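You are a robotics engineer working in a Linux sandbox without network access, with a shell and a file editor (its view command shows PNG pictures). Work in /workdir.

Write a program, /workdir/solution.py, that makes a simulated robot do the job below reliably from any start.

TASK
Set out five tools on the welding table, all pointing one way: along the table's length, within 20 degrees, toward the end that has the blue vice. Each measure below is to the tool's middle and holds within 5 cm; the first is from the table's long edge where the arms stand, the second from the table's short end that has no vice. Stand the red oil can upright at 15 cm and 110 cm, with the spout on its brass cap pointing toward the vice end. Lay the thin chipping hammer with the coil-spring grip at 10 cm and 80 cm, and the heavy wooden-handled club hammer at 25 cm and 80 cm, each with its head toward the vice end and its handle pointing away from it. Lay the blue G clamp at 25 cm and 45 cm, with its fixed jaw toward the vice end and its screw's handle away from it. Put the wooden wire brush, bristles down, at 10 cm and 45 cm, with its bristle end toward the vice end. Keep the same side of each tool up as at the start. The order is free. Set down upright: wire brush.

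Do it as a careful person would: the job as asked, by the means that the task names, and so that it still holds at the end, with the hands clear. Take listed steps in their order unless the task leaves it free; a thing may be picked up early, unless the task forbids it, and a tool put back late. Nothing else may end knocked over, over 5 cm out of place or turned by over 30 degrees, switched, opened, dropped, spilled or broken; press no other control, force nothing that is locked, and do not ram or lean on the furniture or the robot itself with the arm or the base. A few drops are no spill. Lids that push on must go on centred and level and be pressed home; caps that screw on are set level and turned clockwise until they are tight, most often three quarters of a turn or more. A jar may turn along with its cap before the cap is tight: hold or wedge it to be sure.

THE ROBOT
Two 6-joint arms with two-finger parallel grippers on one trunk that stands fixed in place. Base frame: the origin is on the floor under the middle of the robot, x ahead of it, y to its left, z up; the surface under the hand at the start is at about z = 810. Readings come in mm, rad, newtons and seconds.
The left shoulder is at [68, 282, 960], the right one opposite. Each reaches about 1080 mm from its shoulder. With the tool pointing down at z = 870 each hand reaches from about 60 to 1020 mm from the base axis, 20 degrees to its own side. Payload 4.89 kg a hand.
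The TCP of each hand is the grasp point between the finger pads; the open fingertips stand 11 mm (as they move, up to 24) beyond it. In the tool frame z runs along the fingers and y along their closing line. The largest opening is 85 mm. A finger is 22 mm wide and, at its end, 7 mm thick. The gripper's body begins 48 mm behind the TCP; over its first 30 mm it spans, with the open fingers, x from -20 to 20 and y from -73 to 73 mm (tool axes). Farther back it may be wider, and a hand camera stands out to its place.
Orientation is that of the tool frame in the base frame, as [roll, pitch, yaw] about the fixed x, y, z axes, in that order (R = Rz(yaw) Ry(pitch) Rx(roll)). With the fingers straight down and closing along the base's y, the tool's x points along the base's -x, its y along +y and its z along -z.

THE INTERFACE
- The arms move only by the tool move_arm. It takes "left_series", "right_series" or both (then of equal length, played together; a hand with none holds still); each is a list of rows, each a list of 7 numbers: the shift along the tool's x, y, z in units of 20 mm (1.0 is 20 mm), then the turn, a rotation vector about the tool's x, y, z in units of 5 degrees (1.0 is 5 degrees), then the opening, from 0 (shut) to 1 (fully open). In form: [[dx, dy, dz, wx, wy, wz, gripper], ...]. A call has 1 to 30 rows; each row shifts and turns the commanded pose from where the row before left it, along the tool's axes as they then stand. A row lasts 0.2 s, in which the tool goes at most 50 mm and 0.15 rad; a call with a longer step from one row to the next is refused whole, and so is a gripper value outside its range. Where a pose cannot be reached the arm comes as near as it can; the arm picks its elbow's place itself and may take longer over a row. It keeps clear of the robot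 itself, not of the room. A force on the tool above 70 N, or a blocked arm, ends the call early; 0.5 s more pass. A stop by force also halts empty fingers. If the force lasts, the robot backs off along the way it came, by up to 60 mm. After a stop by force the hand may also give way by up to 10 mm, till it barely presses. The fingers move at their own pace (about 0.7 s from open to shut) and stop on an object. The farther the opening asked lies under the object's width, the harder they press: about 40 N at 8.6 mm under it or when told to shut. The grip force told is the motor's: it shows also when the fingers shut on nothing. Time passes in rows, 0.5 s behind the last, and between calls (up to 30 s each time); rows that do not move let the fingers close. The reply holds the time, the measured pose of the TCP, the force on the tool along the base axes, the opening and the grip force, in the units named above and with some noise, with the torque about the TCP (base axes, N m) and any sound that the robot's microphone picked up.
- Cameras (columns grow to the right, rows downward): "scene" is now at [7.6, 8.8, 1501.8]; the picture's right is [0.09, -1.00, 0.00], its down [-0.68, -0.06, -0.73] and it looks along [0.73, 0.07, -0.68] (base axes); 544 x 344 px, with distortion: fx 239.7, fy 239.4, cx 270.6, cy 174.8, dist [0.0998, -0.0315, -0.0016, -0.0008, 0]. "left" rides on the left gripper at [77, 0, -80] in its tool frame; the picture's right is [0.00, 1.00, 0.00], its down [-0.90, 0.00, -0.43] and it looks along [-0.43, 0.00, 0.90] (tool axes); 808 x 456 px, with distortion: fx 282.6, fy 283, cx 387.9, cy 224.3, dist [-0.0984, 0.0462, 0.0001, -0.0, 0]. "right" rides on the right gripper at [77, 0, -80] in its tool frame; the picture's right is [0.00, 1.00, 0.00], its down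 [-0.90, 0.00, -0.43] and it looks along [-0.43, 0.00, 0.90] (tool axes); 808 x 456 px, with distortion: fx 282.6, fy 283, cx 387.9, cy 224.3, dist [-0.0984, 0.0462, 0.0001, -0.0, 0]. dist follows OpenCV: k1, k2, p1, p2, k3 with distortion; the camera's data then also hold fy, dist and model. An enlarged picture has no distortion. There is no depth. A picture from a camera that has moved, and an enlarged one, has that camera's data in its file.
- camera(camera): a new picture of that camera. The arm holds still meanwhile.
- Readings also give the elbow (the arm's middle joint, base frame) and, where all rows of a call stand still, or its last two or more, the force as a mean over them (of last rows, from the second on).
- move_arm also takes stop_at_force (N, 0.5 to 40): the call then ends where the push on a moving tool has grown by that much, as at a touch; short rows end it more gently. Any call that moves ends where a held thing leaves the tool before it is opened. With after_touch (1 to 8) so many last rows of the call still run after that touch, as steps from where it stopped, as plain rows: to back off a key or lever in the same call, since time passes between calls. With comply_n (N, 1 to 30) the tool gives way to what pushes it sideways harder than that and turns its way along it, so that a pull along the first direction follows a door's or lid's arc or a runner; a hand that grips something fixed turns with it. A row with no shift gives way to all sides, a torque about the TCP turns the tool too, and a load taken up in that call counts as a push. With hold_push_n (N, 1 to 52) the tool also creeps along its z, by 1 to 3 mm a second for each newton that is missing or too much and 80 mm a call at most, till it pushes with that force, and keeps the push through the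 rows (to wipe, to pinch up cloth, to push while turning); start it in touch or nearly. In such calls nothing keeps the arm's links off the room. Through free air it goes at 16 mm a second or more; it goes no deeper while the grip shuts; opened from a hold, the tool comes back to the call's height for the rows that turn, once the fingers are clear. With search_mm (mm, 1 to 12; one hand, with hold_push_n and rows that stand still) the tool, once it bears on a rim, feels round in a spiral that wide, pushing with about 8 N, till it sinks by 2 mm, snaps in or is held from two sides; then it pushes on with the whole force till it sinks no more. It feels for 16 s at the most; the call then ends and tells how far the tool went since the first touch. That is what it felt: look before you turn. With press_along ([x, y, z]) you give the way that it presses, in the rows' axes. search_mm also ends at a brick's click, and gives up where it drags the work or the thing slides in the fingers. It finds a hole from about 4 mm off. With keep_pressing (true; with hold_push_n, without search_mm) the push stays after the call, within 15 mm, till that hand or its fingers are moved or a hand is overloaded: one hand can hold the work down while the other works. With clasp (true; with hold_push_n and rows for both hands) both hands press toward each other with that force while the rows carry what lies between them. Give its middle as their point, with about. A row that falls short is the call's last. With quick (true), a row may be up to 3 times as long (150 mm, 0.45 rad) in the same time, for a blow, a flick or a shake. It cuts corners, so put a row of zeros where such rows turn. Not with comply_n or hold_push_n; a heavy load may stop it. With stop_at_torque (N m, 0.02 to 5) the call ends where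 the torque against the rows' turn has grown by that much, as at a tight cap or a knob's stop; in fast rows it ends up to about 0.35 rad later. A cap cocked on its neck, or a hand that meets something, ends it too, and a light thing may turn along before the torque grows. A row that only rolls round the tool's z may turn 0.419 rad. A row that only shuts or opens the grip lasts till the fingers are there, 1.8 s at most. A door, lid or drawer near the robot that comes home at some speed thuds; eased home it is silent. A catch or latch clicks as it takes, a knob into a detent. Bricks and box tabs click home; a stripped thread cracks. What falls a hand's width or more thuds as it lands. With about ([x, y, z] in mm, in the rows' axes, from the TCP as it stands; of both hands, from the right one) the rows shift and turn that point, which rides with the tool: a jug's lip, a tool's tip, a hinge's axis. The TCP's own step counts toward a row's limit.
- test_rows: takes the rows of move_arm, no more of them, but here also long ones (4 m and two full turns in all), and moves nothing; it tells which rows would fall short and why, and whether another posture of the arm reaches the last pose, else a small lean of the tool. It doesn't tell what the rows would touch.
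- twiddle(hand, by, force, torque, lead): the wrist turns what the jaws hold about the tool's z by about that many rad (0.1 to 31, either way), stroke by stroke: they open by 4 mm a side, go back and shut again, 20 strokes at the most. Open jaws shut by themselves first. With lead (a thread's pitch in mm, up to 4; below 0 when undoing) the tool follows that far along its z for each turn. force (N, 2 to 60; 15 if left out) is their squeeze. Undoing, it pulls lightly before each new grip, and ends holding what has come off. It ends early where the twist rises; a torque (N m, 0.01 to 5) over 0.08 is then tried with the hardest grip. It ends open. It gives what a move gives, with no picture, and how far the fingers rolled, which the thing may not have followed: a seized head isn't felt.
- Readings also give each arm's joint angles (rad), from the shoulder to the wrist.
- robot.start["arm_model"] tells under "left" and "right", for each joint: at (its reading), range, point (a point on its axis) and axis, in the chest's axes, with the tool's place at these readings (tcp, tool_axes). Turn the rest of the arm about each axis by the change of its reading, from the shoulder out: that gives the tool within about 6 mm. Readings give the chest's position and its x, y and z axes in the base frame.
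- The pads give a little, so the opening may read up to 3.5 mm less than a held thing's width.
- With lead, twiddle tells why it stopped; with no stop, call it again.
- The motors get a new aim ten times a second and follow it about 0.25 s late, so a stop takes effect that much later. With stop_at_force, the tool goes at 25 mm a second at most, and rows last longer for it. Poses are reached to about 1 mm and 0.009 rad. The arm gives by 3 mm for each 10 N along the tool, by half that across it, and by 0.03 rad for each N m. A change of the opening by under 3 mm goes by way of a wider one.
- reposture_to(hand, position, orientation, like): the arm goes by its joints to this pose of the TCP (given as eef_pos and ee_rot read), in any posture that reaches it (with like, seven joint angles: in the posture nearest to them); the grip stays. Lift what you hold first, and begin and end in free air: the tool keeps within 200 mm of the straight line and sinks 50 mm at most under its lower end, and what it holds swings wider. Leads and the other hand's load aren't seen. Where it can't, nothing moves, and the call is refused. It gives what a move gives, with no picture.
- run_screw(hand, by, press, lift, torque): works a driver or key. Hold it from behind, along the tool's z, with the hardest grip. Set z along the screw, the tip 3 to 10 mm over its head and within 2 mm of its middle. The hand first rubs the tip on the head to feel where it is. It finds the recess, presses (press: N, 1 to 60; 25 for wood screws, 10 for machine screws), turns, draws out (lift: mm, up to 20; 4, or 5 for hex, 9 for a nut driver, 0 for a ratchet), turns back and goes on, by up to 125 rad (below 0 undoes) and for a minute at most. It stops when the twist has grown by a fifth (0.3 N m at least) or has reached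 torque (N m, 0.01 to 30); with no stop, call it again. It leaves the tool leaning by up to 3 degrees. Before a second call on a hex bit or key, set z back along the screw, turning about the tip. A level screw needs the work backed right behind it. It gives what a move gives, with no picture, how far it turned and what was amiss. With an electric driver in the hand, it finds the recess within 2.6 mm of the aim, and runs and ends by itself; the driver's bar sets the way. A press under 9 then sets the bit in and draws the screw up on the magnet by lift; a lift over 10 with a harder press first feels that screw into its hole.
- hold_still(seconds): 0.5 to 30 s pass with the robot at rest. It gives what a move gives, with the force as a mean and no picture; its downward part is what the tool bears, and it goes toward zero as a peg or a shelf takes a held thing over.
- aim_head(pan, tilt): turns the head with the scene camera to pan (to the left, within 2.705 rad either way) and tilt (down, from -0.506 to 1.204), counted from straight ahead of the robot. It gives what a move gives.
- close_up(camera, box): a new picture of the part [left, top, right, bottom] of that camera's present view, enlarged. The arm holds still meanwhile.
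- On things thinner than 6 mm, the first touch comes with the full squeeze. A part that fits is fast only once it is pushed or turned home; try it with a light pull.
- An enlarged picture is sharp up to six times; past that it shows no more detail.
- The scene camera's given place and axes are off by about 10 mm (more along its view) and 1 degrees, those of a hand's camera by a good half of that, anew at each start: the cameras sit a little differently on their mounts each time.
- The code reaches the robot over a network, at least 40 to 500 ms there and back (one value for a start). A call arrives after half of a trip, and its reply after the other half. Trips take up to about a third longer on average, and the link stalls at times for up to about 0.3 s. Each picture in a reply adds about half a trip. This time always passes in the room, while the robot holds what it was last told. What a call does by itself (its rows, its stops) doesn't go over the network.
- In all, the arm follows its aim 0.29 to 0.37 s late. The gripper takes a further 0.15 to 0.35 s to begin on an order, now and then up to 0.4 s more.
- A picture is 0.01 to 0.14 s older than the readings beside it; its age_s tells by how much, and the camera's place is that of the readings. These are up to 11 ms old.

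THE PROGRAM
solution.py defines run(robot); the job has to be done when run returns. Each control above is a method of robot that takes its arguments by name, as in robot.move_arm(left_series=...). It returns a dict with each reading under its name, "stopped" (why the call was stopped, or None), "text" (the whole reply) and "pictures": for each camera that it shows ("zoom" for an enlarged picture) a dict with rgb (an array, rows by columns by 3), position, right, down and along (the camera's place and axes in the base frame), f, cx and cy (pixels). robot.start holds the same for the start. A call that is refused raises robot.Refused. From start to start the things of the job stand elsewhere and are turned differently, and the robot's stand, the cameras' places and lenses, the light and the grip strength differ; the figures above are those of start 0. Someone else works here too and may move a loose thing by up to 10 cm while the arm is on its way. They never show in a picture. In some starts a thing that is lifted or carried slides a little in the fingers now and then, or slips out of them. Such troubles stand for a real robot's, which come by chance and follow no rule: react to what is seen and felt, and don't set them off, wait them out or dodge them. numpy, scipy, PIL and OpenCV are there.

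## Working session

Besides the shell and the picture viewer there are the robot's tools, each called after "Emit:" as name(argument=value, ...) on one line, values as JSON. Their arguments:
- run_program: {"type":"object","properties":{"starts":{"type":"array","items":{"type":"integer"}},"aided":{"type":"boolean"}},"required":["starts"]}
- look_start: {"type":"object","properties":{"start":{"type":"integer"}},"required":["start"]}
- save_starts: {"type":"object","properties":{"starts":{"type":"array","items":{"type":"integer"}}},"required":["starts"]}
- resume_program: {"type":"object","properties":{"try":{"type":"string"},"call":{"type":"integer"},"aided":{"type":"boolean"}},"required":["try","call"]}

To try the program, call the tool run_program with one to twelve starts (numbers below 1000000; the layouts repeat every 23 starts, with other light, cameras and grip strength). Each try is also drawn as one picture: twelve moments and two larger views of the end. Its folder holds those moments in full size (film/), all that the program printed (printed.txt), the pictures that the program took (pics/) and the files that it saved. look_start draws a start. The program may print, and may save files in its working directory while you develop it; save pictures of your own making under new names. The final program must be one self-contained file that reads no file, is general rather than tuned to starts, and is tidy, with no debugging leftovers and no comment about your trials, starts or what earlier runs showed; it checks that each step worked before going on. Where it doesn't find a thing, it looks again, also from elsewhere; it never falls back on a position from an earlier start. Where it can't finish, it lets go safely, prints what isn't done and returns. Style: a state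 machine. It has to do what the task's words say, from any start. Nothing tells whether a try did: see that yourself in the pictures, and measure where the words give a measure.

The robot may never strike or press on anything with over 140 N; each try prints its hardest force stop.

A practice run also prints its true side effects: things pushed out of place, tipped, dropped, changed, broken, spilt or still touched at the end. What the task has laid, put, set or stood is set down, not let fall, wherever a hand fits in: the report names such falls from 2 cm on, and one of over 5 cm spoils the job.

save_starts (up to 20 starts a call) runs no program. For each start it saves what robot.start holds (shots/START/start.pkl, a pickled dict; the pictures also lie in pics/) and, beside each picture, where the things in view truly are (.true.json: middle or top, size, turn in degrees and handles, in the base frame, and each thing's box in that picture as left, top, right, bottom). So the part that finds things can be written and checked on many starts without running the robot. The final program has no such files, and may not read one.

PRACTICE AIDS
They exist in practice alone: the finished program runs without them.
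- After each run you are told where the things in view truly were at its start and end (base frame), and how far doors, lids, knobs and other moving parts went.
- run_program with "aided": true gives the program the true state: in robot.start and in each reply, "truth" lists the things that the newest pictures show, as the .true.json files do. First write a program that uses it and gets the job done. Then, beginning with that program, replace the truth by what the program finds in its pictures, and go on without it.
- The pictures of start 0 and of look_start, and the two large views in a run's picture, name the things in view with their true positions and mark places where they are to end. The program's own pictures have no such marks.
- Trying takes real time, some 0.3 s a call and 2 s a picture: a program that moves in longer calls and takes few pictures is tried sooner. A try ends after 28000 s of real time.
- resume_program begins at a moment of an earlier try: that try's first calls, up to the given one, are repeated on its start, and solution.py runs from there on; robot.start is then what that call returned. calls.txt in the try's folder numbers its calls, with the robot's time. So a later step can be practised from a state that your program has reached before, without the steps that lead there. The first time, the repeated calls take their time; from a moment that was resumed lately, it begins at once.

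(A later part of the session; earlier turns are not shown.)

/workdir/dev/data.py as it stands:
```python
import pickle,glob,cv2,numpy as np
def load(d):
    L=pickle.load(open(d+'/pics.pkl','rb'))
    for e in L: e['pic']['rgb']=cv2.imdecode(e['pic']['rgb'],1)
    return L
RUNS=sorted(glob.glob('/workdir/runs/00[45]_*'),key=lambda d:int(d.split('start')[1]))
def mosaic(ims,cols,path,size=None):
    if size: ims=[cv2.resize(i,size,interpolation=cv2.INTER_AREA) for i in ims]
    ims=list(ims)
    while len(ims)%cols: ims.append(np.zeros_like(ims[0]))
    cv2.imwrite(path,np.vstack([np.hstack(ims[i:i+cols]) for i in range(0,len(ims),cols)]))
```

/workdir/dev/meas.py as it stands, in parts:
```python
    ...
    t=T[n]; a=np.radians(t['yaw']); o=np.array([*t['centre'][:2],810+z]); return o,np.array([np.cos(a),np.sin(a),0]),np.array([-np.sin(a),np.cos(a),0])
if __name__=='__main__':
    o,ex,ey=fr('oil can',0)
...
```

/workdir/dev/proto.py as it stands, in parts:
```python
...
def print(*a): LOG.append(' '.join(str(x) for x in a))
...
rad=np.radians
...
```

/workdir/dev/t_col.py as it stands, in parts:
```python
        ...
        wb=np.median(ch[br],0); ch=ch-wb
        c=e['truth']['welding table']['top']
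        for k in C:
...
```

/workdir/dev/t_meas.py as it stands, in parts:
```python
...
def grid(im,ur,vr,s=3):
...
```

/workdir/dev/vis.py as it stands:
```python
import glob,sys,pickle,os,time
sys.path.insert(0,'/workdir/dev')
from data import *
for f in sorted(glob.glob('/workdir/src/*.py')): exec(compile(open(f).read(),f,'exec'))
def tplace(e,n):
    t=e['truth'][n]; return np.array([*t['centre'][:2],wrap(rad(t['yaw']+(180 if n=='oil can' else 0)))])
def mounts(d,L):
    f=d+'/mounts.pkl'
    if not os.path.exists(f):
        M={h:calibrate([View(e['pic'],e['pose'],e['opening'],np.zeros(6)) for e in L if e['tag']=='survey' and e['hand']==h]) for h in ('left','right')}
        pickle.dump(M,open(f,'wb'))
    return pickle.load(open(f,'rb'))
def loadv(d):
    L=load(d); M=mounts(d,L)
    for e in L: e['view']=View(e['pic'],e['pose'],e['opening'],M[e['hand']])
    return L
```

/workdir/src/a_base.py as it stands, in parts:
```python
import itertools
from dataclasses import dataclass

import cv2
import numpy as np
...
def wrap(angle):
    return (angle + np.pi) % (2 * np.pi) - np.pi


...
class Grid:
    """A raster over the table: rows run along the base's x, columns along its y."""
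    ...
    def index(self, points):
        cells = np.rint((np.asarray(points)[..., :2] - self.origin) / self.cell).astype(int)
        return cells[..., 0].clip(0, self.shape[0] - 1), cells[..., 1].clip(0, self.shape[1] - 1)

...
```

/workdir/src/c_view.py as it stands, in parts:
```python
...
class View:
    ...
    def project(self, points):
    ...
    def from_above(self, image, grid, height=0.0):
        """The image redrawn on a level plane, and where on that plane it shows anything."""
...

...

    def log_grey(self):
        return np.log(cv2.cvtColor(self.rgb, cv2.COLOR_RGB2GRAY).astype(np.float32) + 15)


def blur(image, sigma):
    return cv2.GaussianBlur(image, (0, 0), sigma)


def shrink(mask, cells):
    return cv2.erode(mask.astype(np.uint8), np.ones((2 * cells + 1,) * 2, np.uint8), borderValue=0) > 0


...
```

View /workdir/dev/m0.png

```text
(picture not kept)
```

```bash
cd /workdir && cat > src/b_tools.py <<'E'


# ---------------------------------------------------------------- the tools
# A tool's own frame has its origin on the table under the tool's middle, and x the way
# that the tool is to point.

WOOD, RED, BLUE, BLUISH, STEEL = range(5)
PROBE = np.dtype([("centre", float, 3), ("along", float, 3), ("wide", float), ("high", float), ("colour", int)])


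def probes(colour, centres, along, wide, high):
    """Spots on a tool's outline. The outline runs `along`, with the tool on its left, and
    stands off from the centre by an oval cross-section of half-axes `wide` and `high`."""
    made = np.zeros(len(centres), PROBE)
    made["centre"], made["wide"], made["high"], made["colour"] = centres, wide, high, colour
    made["along"] = along / np.linalg.norm(along, axis=-1, keepdims=True)
    return made


def bar(colour, spine, high=None, ends=()):
    """The outline of a bar through the points (x, y, z, half width); round unless `high` is given."""
    spine = np.array(spine, float)
    run = np.append(0, np.linalg.norm(np.diff(spine[:, :3], axis=0), axis=1).cumsum())
    stations = np.linspace(0, run[-1], int(run[-1] / 10) + 2)
    joints = np.column_stack([np.interp(stations, run, column) for column in spine.T])
    middles, along = (joints[1:] + joints[:-1]) / 2, np.diff(joints[:, :3], axis=0)
    sides = [probes(colour, middles[:, :3], way * along, middles[:, 3], high or middles[:, 3]) for way in (1, -1)]
    for end in ends:
        out = along[end] / np.linalg.norm(along[end]) * (1 if end else -1)
        across, half = np.cross((0, 0, 1), out), joints[end, 3]
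        centres = joints[end, :3] - 4 * out + np.outer([-0.4, 0, 0.4], half * across)
        sides.append(probes(colour, centres, across, 4, 0.7 * (high or half)))
    return np.concatenate(sides)


def drum(colour, x, radius, bottom, top):
    """The outline of an upright cylinder."""
    turn = np.linspace(0, 2 * np.pi, int(0.6 * radius), endpoint=False)
    centres = np.column_stack([x + radius * np.cos(turn), radius * np.sin(turn), 0 * turn + (bottom + top) / 2])
    return probes(colour, centres, np.column_stack([-np.sin(turn), np.cos(turn), 0 * turn]), 0, (top - bottom) / 2)


def coil(start, end, y, z):
    """The turns of a spring along x: edges that run across it."""
    centres = [(x, y + side, z) for x in np.arange(start, end, 7.0) for side in (-4, 4)]
    return probes(STEEL, centres, np.array([0, 1, 0]), 0, 0)


OUTLINES = {
    "oil can": np.concatenate([
        drum(RED, -27.5, 39, 0, 65),
        bar(RED, [(-68, 0, 102, 7), (-82, 0, 99, 7), (-91, 0, 88, 7)], high=1),
        bar(STEEL, [(-42, 0, 126, 6), (-88, 0, 124, 6)], high=1),
        bar(WOOD, [(-20, 0, 148, 4.5), (-5, 0, 165, 4.3), (15, 0, 177, 4), (40, 0, 182, 3.5), (65, 0, 182.5, 3), (93, 0, 180, 2)])]),
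    "chipping hammer": np.concatenate([
        coil(-120, -17, -2.4, 17),
        bar(STEEL, [(-10, -2.4, 11, 5), (103, -2.4, 11, 5)]),
        bar(STEEL, [(115.7, -72, 11, 5), (115.7, -43, 11, 10.5), (115.7, 38, 11, 10.5), (115.7, 70, 11, 2)])]),
    "club hammer": np.concatenate([
        bar(WOOD, [(-130, 0, 17, 16.5), (-40, 0, 18, 15.5), (55, 0, 20, 12), (86, 0, 20, 13)], ends=[0]),
        bar(BLUISH, [(110, -47.5, 20, 20), (110, 47.5, 20, 20)], high=25, ends=[0, -1])]),
    "g clamp": np.concatenate([
        bar(BLUE, [(-39, -33, 13, 12), (-38, 8, 13, 11), (-29, 29, 13, 11), (-8, 38, 13, 11), (55, 38, 13, 11),
                   (76, 29, 13, 11), (85, 8, 13, 11), (85, -20, 13, 11)]),
        bar(STEEL, [(-24, -21.7, 13, 5.5), (22, -21.7, 13, 5.5)]),
        bar(STEEL, [(-90, -21.7, 13, 5.5), (-56, -21.7, 13, 5.5)]),
        bar(STEEL, [(-94.7, -49, 13, 3), (-94.7, 12, 13, 3)])]),
    "wire brush": bar(WOOD, [(-137, 0, 32.5, 9), (-120, 0, 32.5, 12), (-15, 0, 32.5, 9.5), (15, 0, 32.5, 15.5),
                             (118, 0, 32.5, 15.5), (133, 0, 32.5, 10)], high=8, ends=[0, -1]),
}
E
cat > src/d_find.py <<'E'


# ---------------------------------------------------------------- finding the tools

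# By colour: the weights of an edge on the outline, of that colour inside it, and of that colour outside it.
EVIDENCE = np.array([[0.5, 0.5, -0.5]] * 4 + [[1.0, -0.5, 0.0]], np.float32)
DOUBT = 0.25


def ramp(value, low, high):
    return ((value - low) / (high - low)).clip(0, 1)


def edges_and_colours(logs):
    """From a picture's log colours: its edges, as complex numbers of twice the gradient's
    angle, and one layer for each colour of the tools (for steel: for any other colour)."""
    grey, red, blue = logs[..., 1], logs[..., 0] - logs[..., 1], logs[..., 2] - logs[..., 1]
    slopes = [cv2.Sobel(layer, -1, 1, 0) + 1j * cv2.Sobel(layer, -1, 0, 1) for layer in (grey, 1.5 * red, 1.5 * blue)]
    edges = sum(s * s for s in slopes) / (sum(s.real ** 2 + s.imag ** 2 for s in slopes) + 0.1)
    reds = ramp(red + 0.7 * np.minimum(blue, 0), 0.18, 0.35)
    woods, blues = ramp(red - blue, 0.12, 0.28) * (1 - reds), ramp(blue - red, 0.15, 0.3)
    return edges, np.stack([woods, reds, blues, ramp(blue - red, 0.0, 0.12), np.maximum(np.maximum(woods, reds), blues)])


def rough_places(outline, views, grid, count):
    """The likeliest places of an outline, from the views redrawn from above."""
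    pad = int(150 / grid.cell)
    levels = np.rint(outline["centre"][:, 2] / 10) * 10
    plans = {}
    for level in set(levels):
        height = outline["centre"][levels == level, 2].mean()
        edges, colours, seen = 0, 0, 0
        for view in views:
            logs, shown = view.from_above(view.logs_at(0.35 * grid.cell, height), grid, height)
            shown = shrink(shown, 1).astype(np.float32)
            e, c = edges_and_colours(logs)
            edges, colours, seen = edges + e * shown, colours + c * shown, seen + shown
        layers = np.concatenate([[edges.real, edges.imag, seen], colours]) / np.maximum(seen, 1)
        plans[level] = np.pad(layers, ((0, 0), (pad, pad), (pad, pad)))

    def shifted(layer, point):
        row, column = np.rint(point[:2] / grid.cell).astype(int) + pad
        return layer[row:row + grid.shape[0], column:column + grid.shape[1]]

    directions = np.arange(0, 2 * np.pi, rad(4))
    scores = np.zeros((len(directions), *grid.shape), np.float32)
    for score, direction in zip(scores, directions):
        centres, alongs = (put((0, 0, direction), outline[field]) for field in ("centre", "along"))
        for probe, level, centre, (x, y, _) in zip(outline, levels, centres, alongs):
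            plan, (edge, inner, outer) = plans[level], EVIDENCE[probe["colour"]]
            out, twice = np.array([y, -x, 0]) / np.hypot(x, y), (y + 1j * x) ** 2 / (x * x + y * y)
            rim, colour = centre + probe["wide"] * out, plan[3 + probe["colour"]]
            for layer, point, weight in ((plan[0], rim, -edge * twice.real), (plan[1], rim, -edge * twice.imag),
                                         (plan[2], rim, -DOUBT), (colour, rim - 4 * out, inner), (colour, rim + 5 * out, outer)):
                score += np.float32(weight) * shifted(layer, point)
    places = []
    for _ in range(count):
        k, row, column = np.unravel_index(scores.argmax(), scores.shape)
        places.append(np.append(grid.point(row, column), wrap(directions[k])))
        near = int(15 / grid.cell)
        scores[np.abs(wrap(directions - directions[k])) < rad(15),
               max(row - near, 0):row + near + 1, max(column - near, 0):column + near + 1] = -np.inf
    return places


def evidence(outline, view, layers, places):
    """For each place and probe: how well the view bears the outline out, and whether it shows the probe."""
    centres = np.array([put(place, outline["centre"]) for place in places])
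    alongs = np.array([put((0, 0, place[2]), outline["along"]) for place in places])
    out = np.cross(centres - view.eye, alongs) * -1
    out /= np.linalg.norm(out, axis=-1, keepdims=True)
    stand_off = np.hypot(outline["wide"] * np.hypot(out[..., 0], out[..., 1]), outline["high"] * out[..., 2])
    rim = centres + out * stand_off[..., None]
    on, ahead, inside, outside = view.project([rim, rim + alongs, rim - 3 * out, rim + 4 * out])
    along = (ahead - on) @ (1, 1j)

    def cells(pixels):
        column, row = np.moveaxis(np.rint(pixels).astype(int).clip(0, view.size - 1), -1, 0)
        return row, column
    edges, colours = layers
    edge, inner, outer = EVIDENCE[outline["colour"]].T
    fit = (-edge * (edges[cells(on)] * np.exp(-2j * np.angle(along))).real
           + inner * colours[(outline["colour"], *cells(inside))] + outer * colours[(outline["colour"], *cells(outside))])
    shown = (view.open_view[cells(on)] > 0) & ((on > 1) & (on < view.size - 2)).all(-1)
    return fit * shown, shown


@dataclass
class Sighting:
    place: np.ndarray
    fit: float      # how well the probes that are in view agree, up to 1
    share: float    # the share of the probes that are in view

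    @property
    def weight(self):
        return (self.fit - DOUBT) * self.share


def refine(outline, views, layers, place):
    """Moves a rough place to where the outline fits the views best."""
    offsets = np.array(list(itertools.product((0, -1, 1), repeat=3)), float)
    for step in (3, 3, 2, 2, 1, 1, 0.5):
        places = place + put((0, 0, place[2]), offsets * step * (1.5, 1, 0.01))
        fits, shown = np.sum([evidence(outline, v, l, places) for v, l in zip(views, layers)], axis=0)
        fit, share = (fits / np.maximum(shown, 1)).mean(1), (shown > 0).mean(1)
        best = np.argmax(fit - DOUBT * share)
        place = places[best]
    return Sighting(place, fit[best] / max(share[best], 1e-6), share[best])


def find(outline, views, grid, count=5):
    """The best sighting of an outline within a grid."""
    height = np.median(outline["centre"][:, 2])
    layers = [edges_and_colours(view.logs_at(0.8, height)) for view in views]
    sightings = [refine(outline, views, layers, place) for place in rough_places(outline, views, grid, count)]
    return sorted(sightings, key=lambda s: -s.weight)
E
python - <<'E'
import re
s=open('/workdir/src/c_view.py').read()
s=s.replace('''    def log_grey(self):
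        return np.log(cv2.cvtColor(self.rgb, cv2.COLOR_RGB2GRAY).astype(np.float32) + 15)
''','''    def logs_at(self, smoothing, height):
        """The logarithms of the colours, with the table grey, smoothed by so many mm at that height."""
        logs = np.log(self.rgb.astype(np.float32) + 12)
        table = logs[::4, ::4][(self.open_view[::4, ::4] > 0) & (self.rgb[::4, ::4].max(-1) < 245)]
        table = table[table[:, 1] >= np.median(table[:, 1])]
        logs -= np.median(table - table[:, 1:2], axis=0)
        return blur(logs, max(0.5, smoothing * self.matrix[0, 0] / max(self.eye[2] - height, 80)))

    def log_grey(self):
        return np.log(cv2.cvtColor(self.rgb, cv2.COLOR_RGB2GRAY).astype(np.float32) + 15)
''')
open('/workdir/src/c_view.py','w').write(s)
E
cat > dev/t_glob.py <<'E'
import sys; sys.path.insert(0,'/workdir/dev')
from vis import *
for d in [RUNS[int(a)] for a in sys.argv[1:]] or RUNS:
    L=loadv(d); S=[e for e in L if e['tag']=='survey']; V=[e['view'] for i,e in enumerate(S) if i%7 in (0,2,4,6)]
    c=S[-1]['truth']['welding table']['top']; ex,ey=c[0]-400,c[1]+920
    g=Grid((ex-60,ex+700),(ey-1450,ey+30),3.5); t=time.time(); out=d.split('/')[-1]
    for n in OUTLINES:
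        R=find(OUTLINES[n],V,g); tp=tplace(S[-1],n); err=R[0].place-tp
        wrong=[r for r in R if np.linalg.norm((r.place-tp)[:2])>15 or abs(wrap(r.place[2]-tp[2]))>.2]
        out+=' | %s %.0f %.0f %.0f f%.2f s%.1f w%.2f'%(n[:4],*put((0,0,-tp[2]),err)[:2],np.degrees(wrap(err[2])),R[0].fit,R[0].share,wrong[0].fit if wrong else 0)
    print(out,'%.0fs'%(time.time()-t),flush=True)
E
python dev/t_glob.py 0 1 2 3
```

```text
004_start0 | oil  0 -1 -0 f0.53 s1.0 w0.36 | chip -4 -2 2 f0.47 s1.0 w0.25 | club 1 0 0 f0.64 s1.0 w0.47 | g cl -3 3 2 f0.69 s1.0 w0.50 | wire 2 -0 -0 f0.72 s1.0 w0.68 29s
004_start1 | oil  2 -1 -1 f0.44 s1.0 w0.35 | chip 2 2 -3 f0.50 s1.0 w0.30 | club 4 -0 0 f0.64 s1.0 w0.42 | g cl 0 3 2 f0.69 s1.0 w0.17 | wire 5 -0 -0 f0.75 s1.0 w0.71 28s
005_start2 | oil  -1 0 0 f0.50 s1.0 w0.37 | chip -1 0 0 f0.52 s1.0 w0.24 | club 3 0 -0 f0.59 s1.0 w0.46 | g cl -0 0 3 f0.70 s1.0 w0.00 | wire -3 -1 -1 f0.73 s1.0 w0.59 25s
005_start3 | oil  2 0 0 f0.50 s1.0 w0.40 | chip 1 1 -1 f0.55 s1.0 w0.34 | club -1 0 -0 f0.62 s1.0 w0.44 | g cl 2 0 1 f0.72 s1.0 w0.48 | wire -1 -1 -1 f0.74 s1.0 w0.61 26s
```

```bash
cd /workdir && cat > dev/t_show.py <<'E'
import sys; sys.path.insert(0,'/workdir/dev')
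from vis import *
def draw(view,n,place,size=384,span=170):
    o=OUTLINES[n]; layers=edges_and_colours(view.logs_at(0.8,np.median(o['centre'][:,2])))
    fit,shown=evidence(o,view,layers,[place])
    c=put(place,o['centre']); al=put((0,0,place[2]),o['along']); out=-np.cross(c-view.eye,al); out/=np.linalg.norm(out,axis=-1,keepdims=True)
    rim=c+out*np.hypot(o['wide']*np.hypot(out[:,0],out[:,1]),o['high']*out[:,2])[:,None]; p=view.project(rim)
    q=p[shown[0]] if shown.any() else p; m=(q.max(0)+q.min(0))/2; s=size/(np.ptp(q,axis=0).max()*1.25+10)
    M=np.array([[s,0,size/2-s*m[0]],[0,s,size/2-s*m[1]]]); im=cv2.warpAffine(view.rgb[...,::-1],M,(size,size),flags=cv2.INTER_CUBIC)
    for pp,f,sh in zip(p,fit[0],shown[0]):
        if sh: cv2.circle(im,tuple(np.rint(M@[*pp,1]).astype(int)),2,(0,255,0) if f>.6 else (0,255,255) if f>.2 else (0,0,255),-1)
    cv2.putText(im,'%.2f'%(fit.sum()/max(shown.sum(),1)),(5,20),0,.6,(255,255,0),2)
    return im
if __name__=='__main__':
    L=loadv(RUNS[int(sys.argv[1])]); S=[e for e in L if e['tag']=='survey']; ims=[]
    for n in OUTLINES:
        tp=tplace(S[-1],n); V=[e['view'] for e in S]
        V.sort(key=lambda v:np.linalg.norm(v.project([*tp[:2],0])-(400,170)))
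        ims+=[draw(v,n,tp) for v in (V[0],V[4])]
        ims+=[draw(e['view'],n,tplace(e,n)) for e in [[e for e in L if e['tag']==t+' '+n][-1] for t in ('hover','down')]]
    ims=[ims[4*j+i] for i in range(4) for j in range(5)]
    mosaic(ims,5,'dev/m0.png')
E
python dev/t_show.py 1
```

```text
Traceback (most recent call last):
  File "/workdir/dev/t_show.py", line 20, in <module>
    ims+=[draw(e['view'],n,tplace(e,n)) for e in [[e for e in L if e['tag']==t+' '+n][-1] for t in ('hover','down')]]
                                                  ~~~~~~~~~~~~~~~~~~~~~~~~~~~~~~~~~~~^^^^
IndexError: list index out of range
```

View /workdir/dev/m0.png

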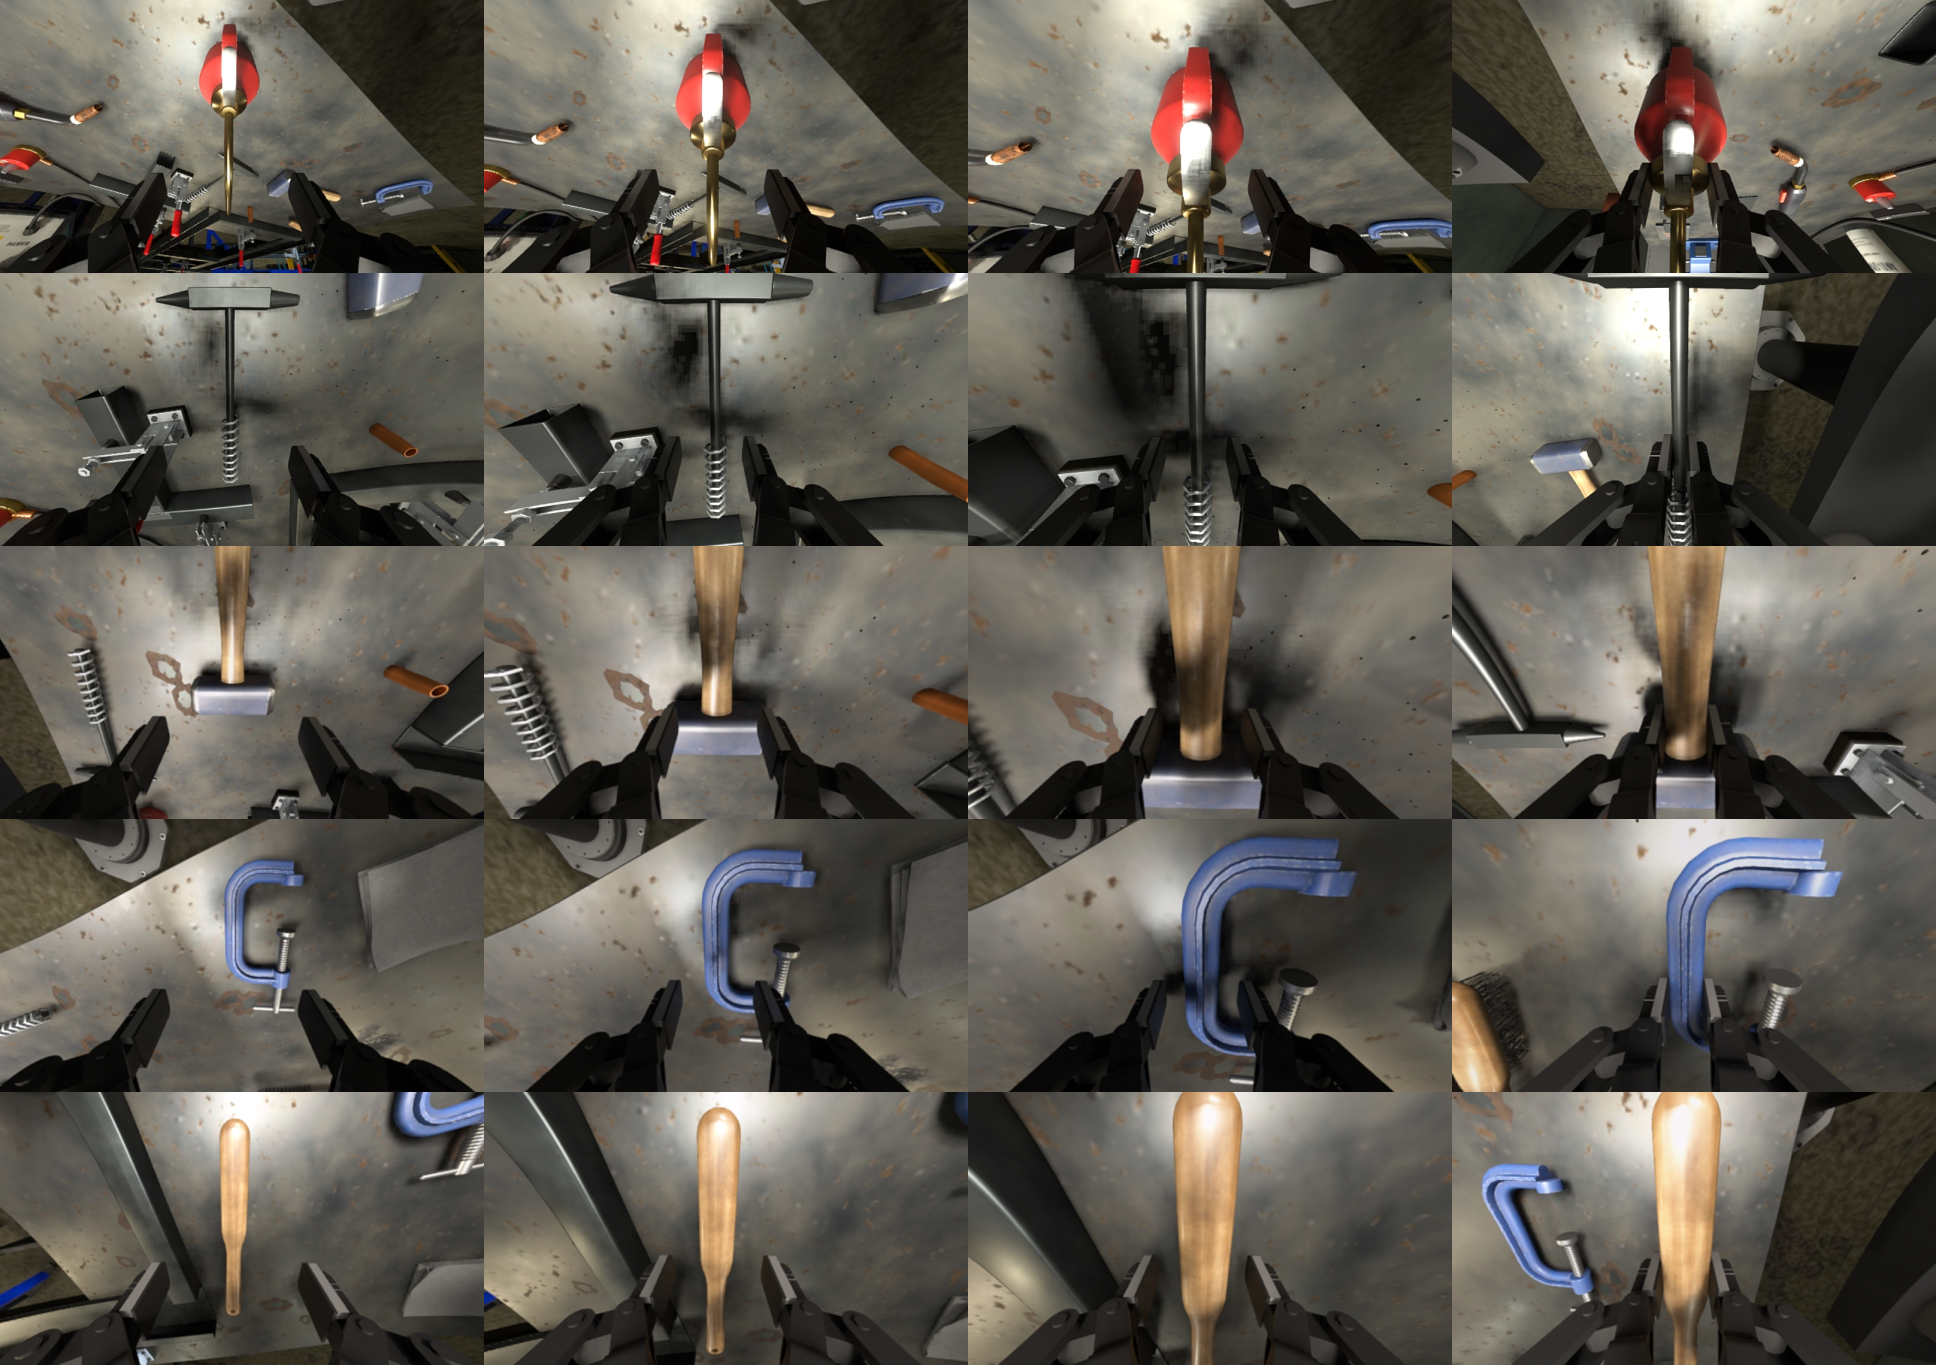

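```bash
cd /workdir && python dev/t_show.py 4
```

```text
(no output)
```

View /workdir/dev/m0.png

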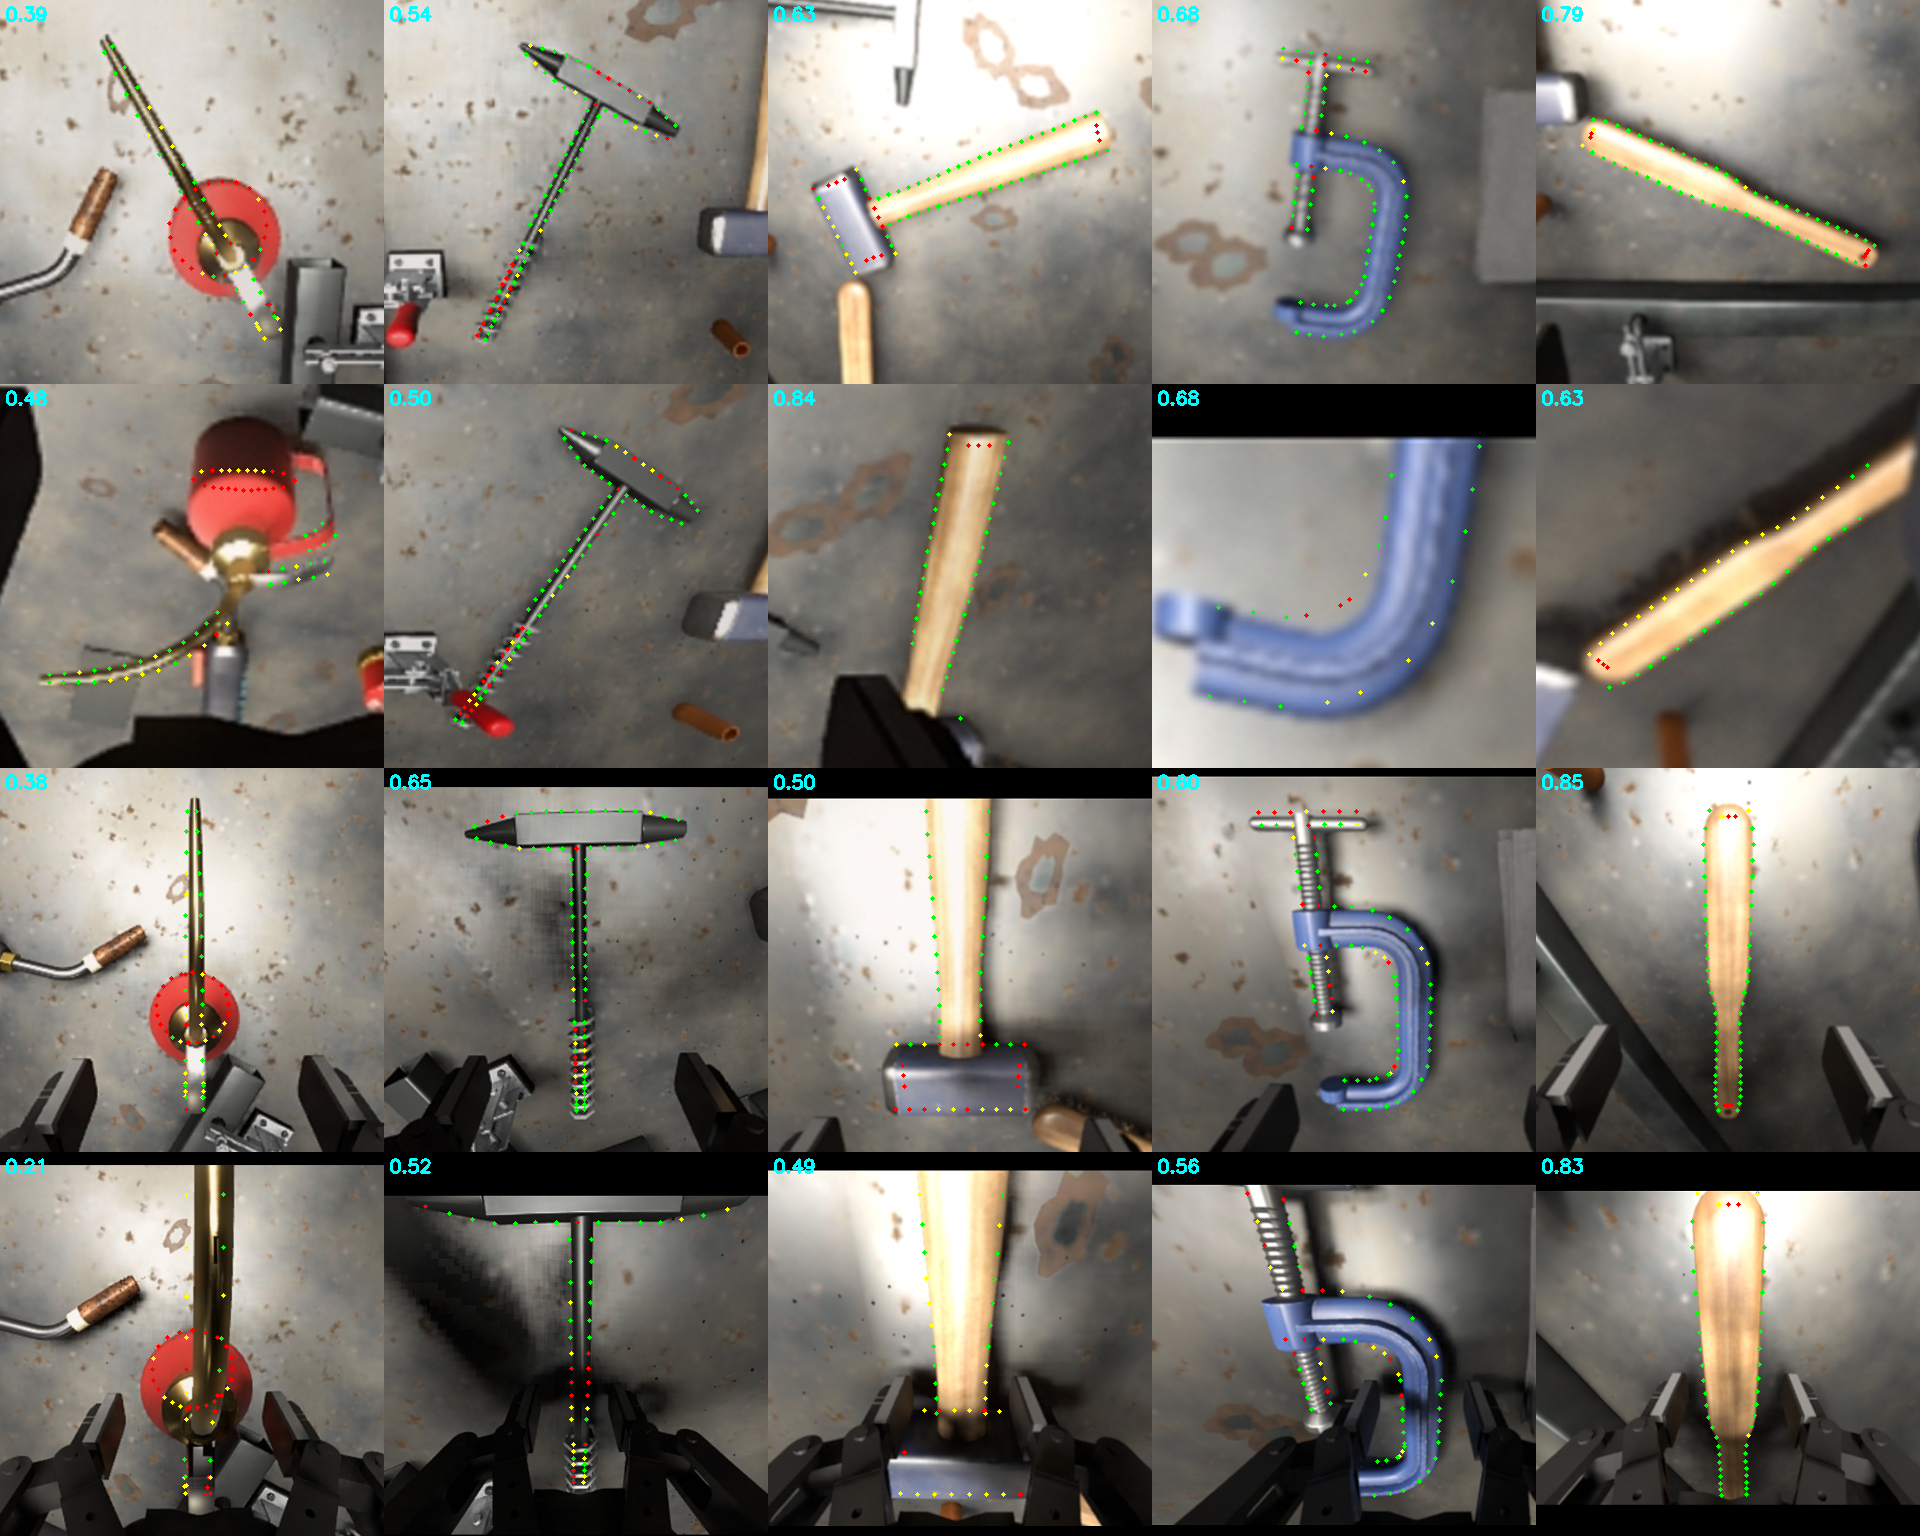

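```bash
cd /workdir && sed -i 's/out = np.cross(centres - view.eye, alongs) \* -1/out = np.cross(centres - view.eye, alongs)/' src/d_find.py && sed -i 's/out=-np.cross/out=np.cross/' dev/t_show.py && cat > dev/mkcache.py <<'E'
import sys; sys.path.insert(0,'/workdir/dev')
from vis import *
E
cat > dev/t_avg.py <<'E'
import sys; sys.path.insert(0,'/workdir/dev')
from vis import *
# mean plan picture of each flat tool in its own frame with the probes
H={'chipping hammer':11,'club hammer':20,'g clamp':13,'wire brush':32.5}; A={n:[0,0] for n in H}
for d in RUNS:
    L=loadv(d)
    for e in L:
        for n in H:
            if e['tag'] in('hover '+n,'pre '+n,'after '+n):
                X,Y=np.meshgrid(np.arange(-150,150,1/3),np.arange(80,-80,-1/3)); P=put(tplace(e,n),np.dstack([X,Y,0*X+H[n]])); v=e['view']; p=v.project(P).astype(np.float32)
                m=cv2.remap(v.open_view,p[...,0],p[...,1],cv2.INTER_NEAREST)[...,None]*1.
                A[n][0]+=m*cv2.remap(v.rgb,p[...,0],p[...,1],cv2.INTER_LINEAR); A[n][1]+=m
ims=[]
for n in H:
    im=(A[n][0]/np.maximum(A[n][1],1)).astype(np.uint8)[...,::-1].copy(); o=OUTLINES[n]
    for p in o:
        r=p['centre'][:2]+p['wide']*np.array([p['along'][1],-p['along'][0]]); cv2.circle(im,(int(round((r[0]+150)*3)),int(round((80-r[1])*3))),2,(0,255,0),-1)
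    ims.append(im)
mosaic(ims,2,'dev/m0.png')
E
python dev/t_avg.py
```

```text
(no output)
```

View /workdir/dev/m0.png

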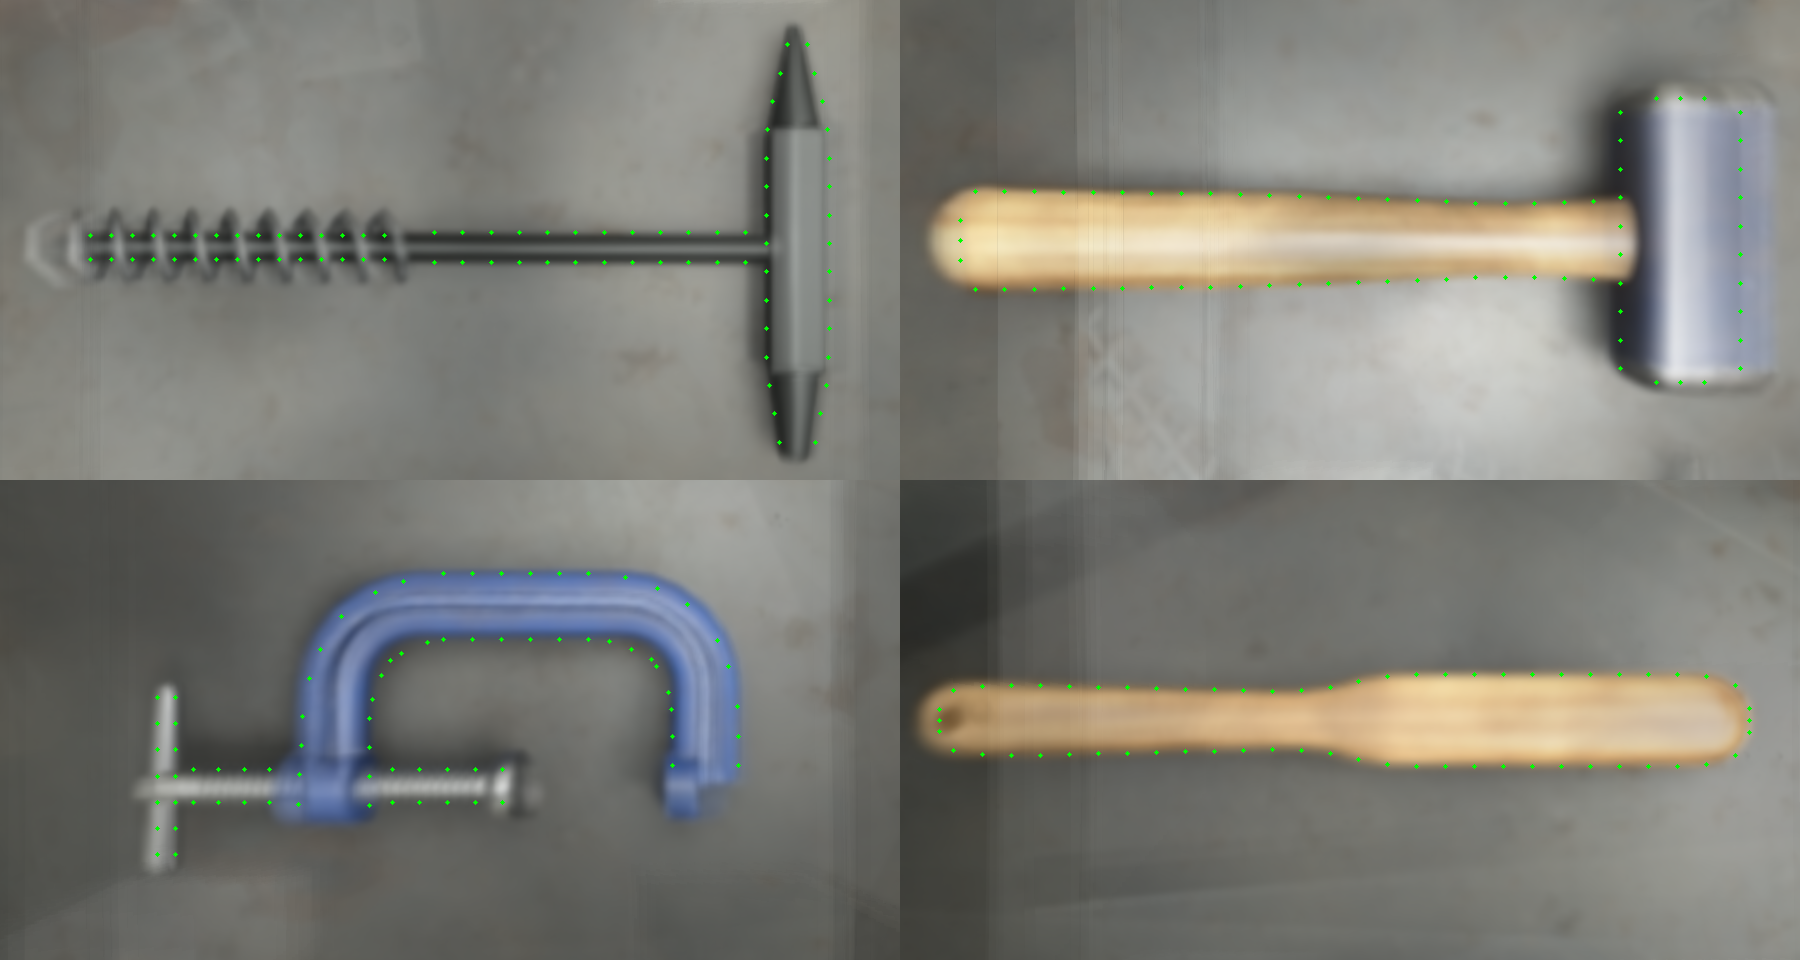

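```bash
cd /workdir && python - <<'E'
s=open('src/b_tools.py').read()
s=s.replace("""[(-39, -33, 13, 12), (-38, 8, 13, 11), (-29, 29, 13, 11), (-8, 38, 13, 11), (55, 38, 13, 11),
                   (76, 29, 13, 11), (85, 8, 13, 11), (85, -20, 13, 11)]""","""[(-39, -33, 13, 12), (-38, 14, 13, 10.5), (-31, 31.5, 13, 10.5), (-14, 38.5, 13, 10.5),
                   (61, 38.5, 13, 10.5), (78, 31.5, 13, 10.5), (85, 14, 13, 10.5), (85, -20, 13, 10.5)]""")
s=s.replace("0.7 * (high or half)","0.9 * (high or half)")
open('src/b_tools.py','w').write(s)
s=open('src/c_view.py').read()
a=s.index("    def logs_at"); b=s.index("    def log_grey")
s=s[:a]+'''    @cached_property
    def logs(self):
        """The logarithms of the colours, balanced so that the table is grey."""
        logs = np.log(self.rgb.astype(np.float32) + 12)
        table = logs[::4, ::4][(self.open_view[::4, ::4] > 0) & (self.rgb[::4, ::4].max(-1) < 245)]
        table = table[table[:, 1] >= np.median(table[:, 1])]
        return logs - np.median(table - table[:, 1:2], axis=0)

    def logs_at(self, smoothing, height):
        """The same, smoothed by so many mm on things at that height."""
        return blur(self.logs, max(0.5, smoothing * self.matrix[0, 0] / max(self.eye[2] - height, 80)))

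'''+s[b:]
open('src/c_view.py','w').write(s)
s=open('src/a_base.py').read()
s=s.replace("from dataclasses import dataclass\n","from dataclasses import dataclass\nfrom functools import cached_property\n")
open('src/a_base.py','w').write(s)
E
python -m cProfile -s tottime dev/t_glob.py 4 | head -24
```

```text
005_start4 | oil  0 -1 0 f0.56 s1.0 w0.43 | chip 1 1 1 f0.52 s1.0 w0.32 | club 3 0 -0 f0.68 s1.0 w0.43 | g cl 2 0 -1 f0.71 s1.0 w0.00 | wire -2 -0 -0 f0.82 s1.0 w0.70 22s
         1533216 function calls (1516959 primitive calls) in 23.189 seconds

   Ordered by: internal time

   ncalls  tottime  percall  cumtime  percall filename:lineno(function)
        5   12.069    2.414   16.136    3.227 d_find.py:25(rough_places)
   163800    2.127    0.000    2.433    0.000 d_find.py:41(shifted)
    76680    1.257    0.000    1.548    0.000 a_base.py:23(put)
     1400    0.930    0.001    4.396    0.003 d_find.py:66(evidence)
     1676    0.728    0.000    0.896    0.001 c_view.py:26(project)
      152    0.588    0.004    1.400    0.009 d_find.py:14(edges_and_colours)
      152    0.573    0.004    0.573    0.004 {GaussianBlur}
       46    0.538    0.012    0.538    0.012 {imdecode}
   189902    0.454    0.000    0.454    0.000 {built-in method numpy.array}
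   172858    0.373    0.000    0.373    0.000 {method 'astype' of 'numpy.ndarray' objects}
    11236    0.327    0.000    0.358    0.000 _methods.py:98(_clip)
      224    0.288    0.001    0.288    0.001 {remap}
     1853    0.229    0.000    0.233    0.000 shape_base.py:380(stack)
      912    0.227    0.000    0.227    0.000 {Sobel}
     3450    0.195    0.000    0.195    0.000 {method 'reduce' of 'numpy.ufunc' objects}
      608    0.143    0.000    0.185    0.000 d_find.py:10(ramp)
     1405    0.101    0.000    0.222    0.000 numeric.py:1556(cross)
    19638    0.096    0.000    0.140    0.000 numeric.py:1420(normalize_axis_tuple)
```

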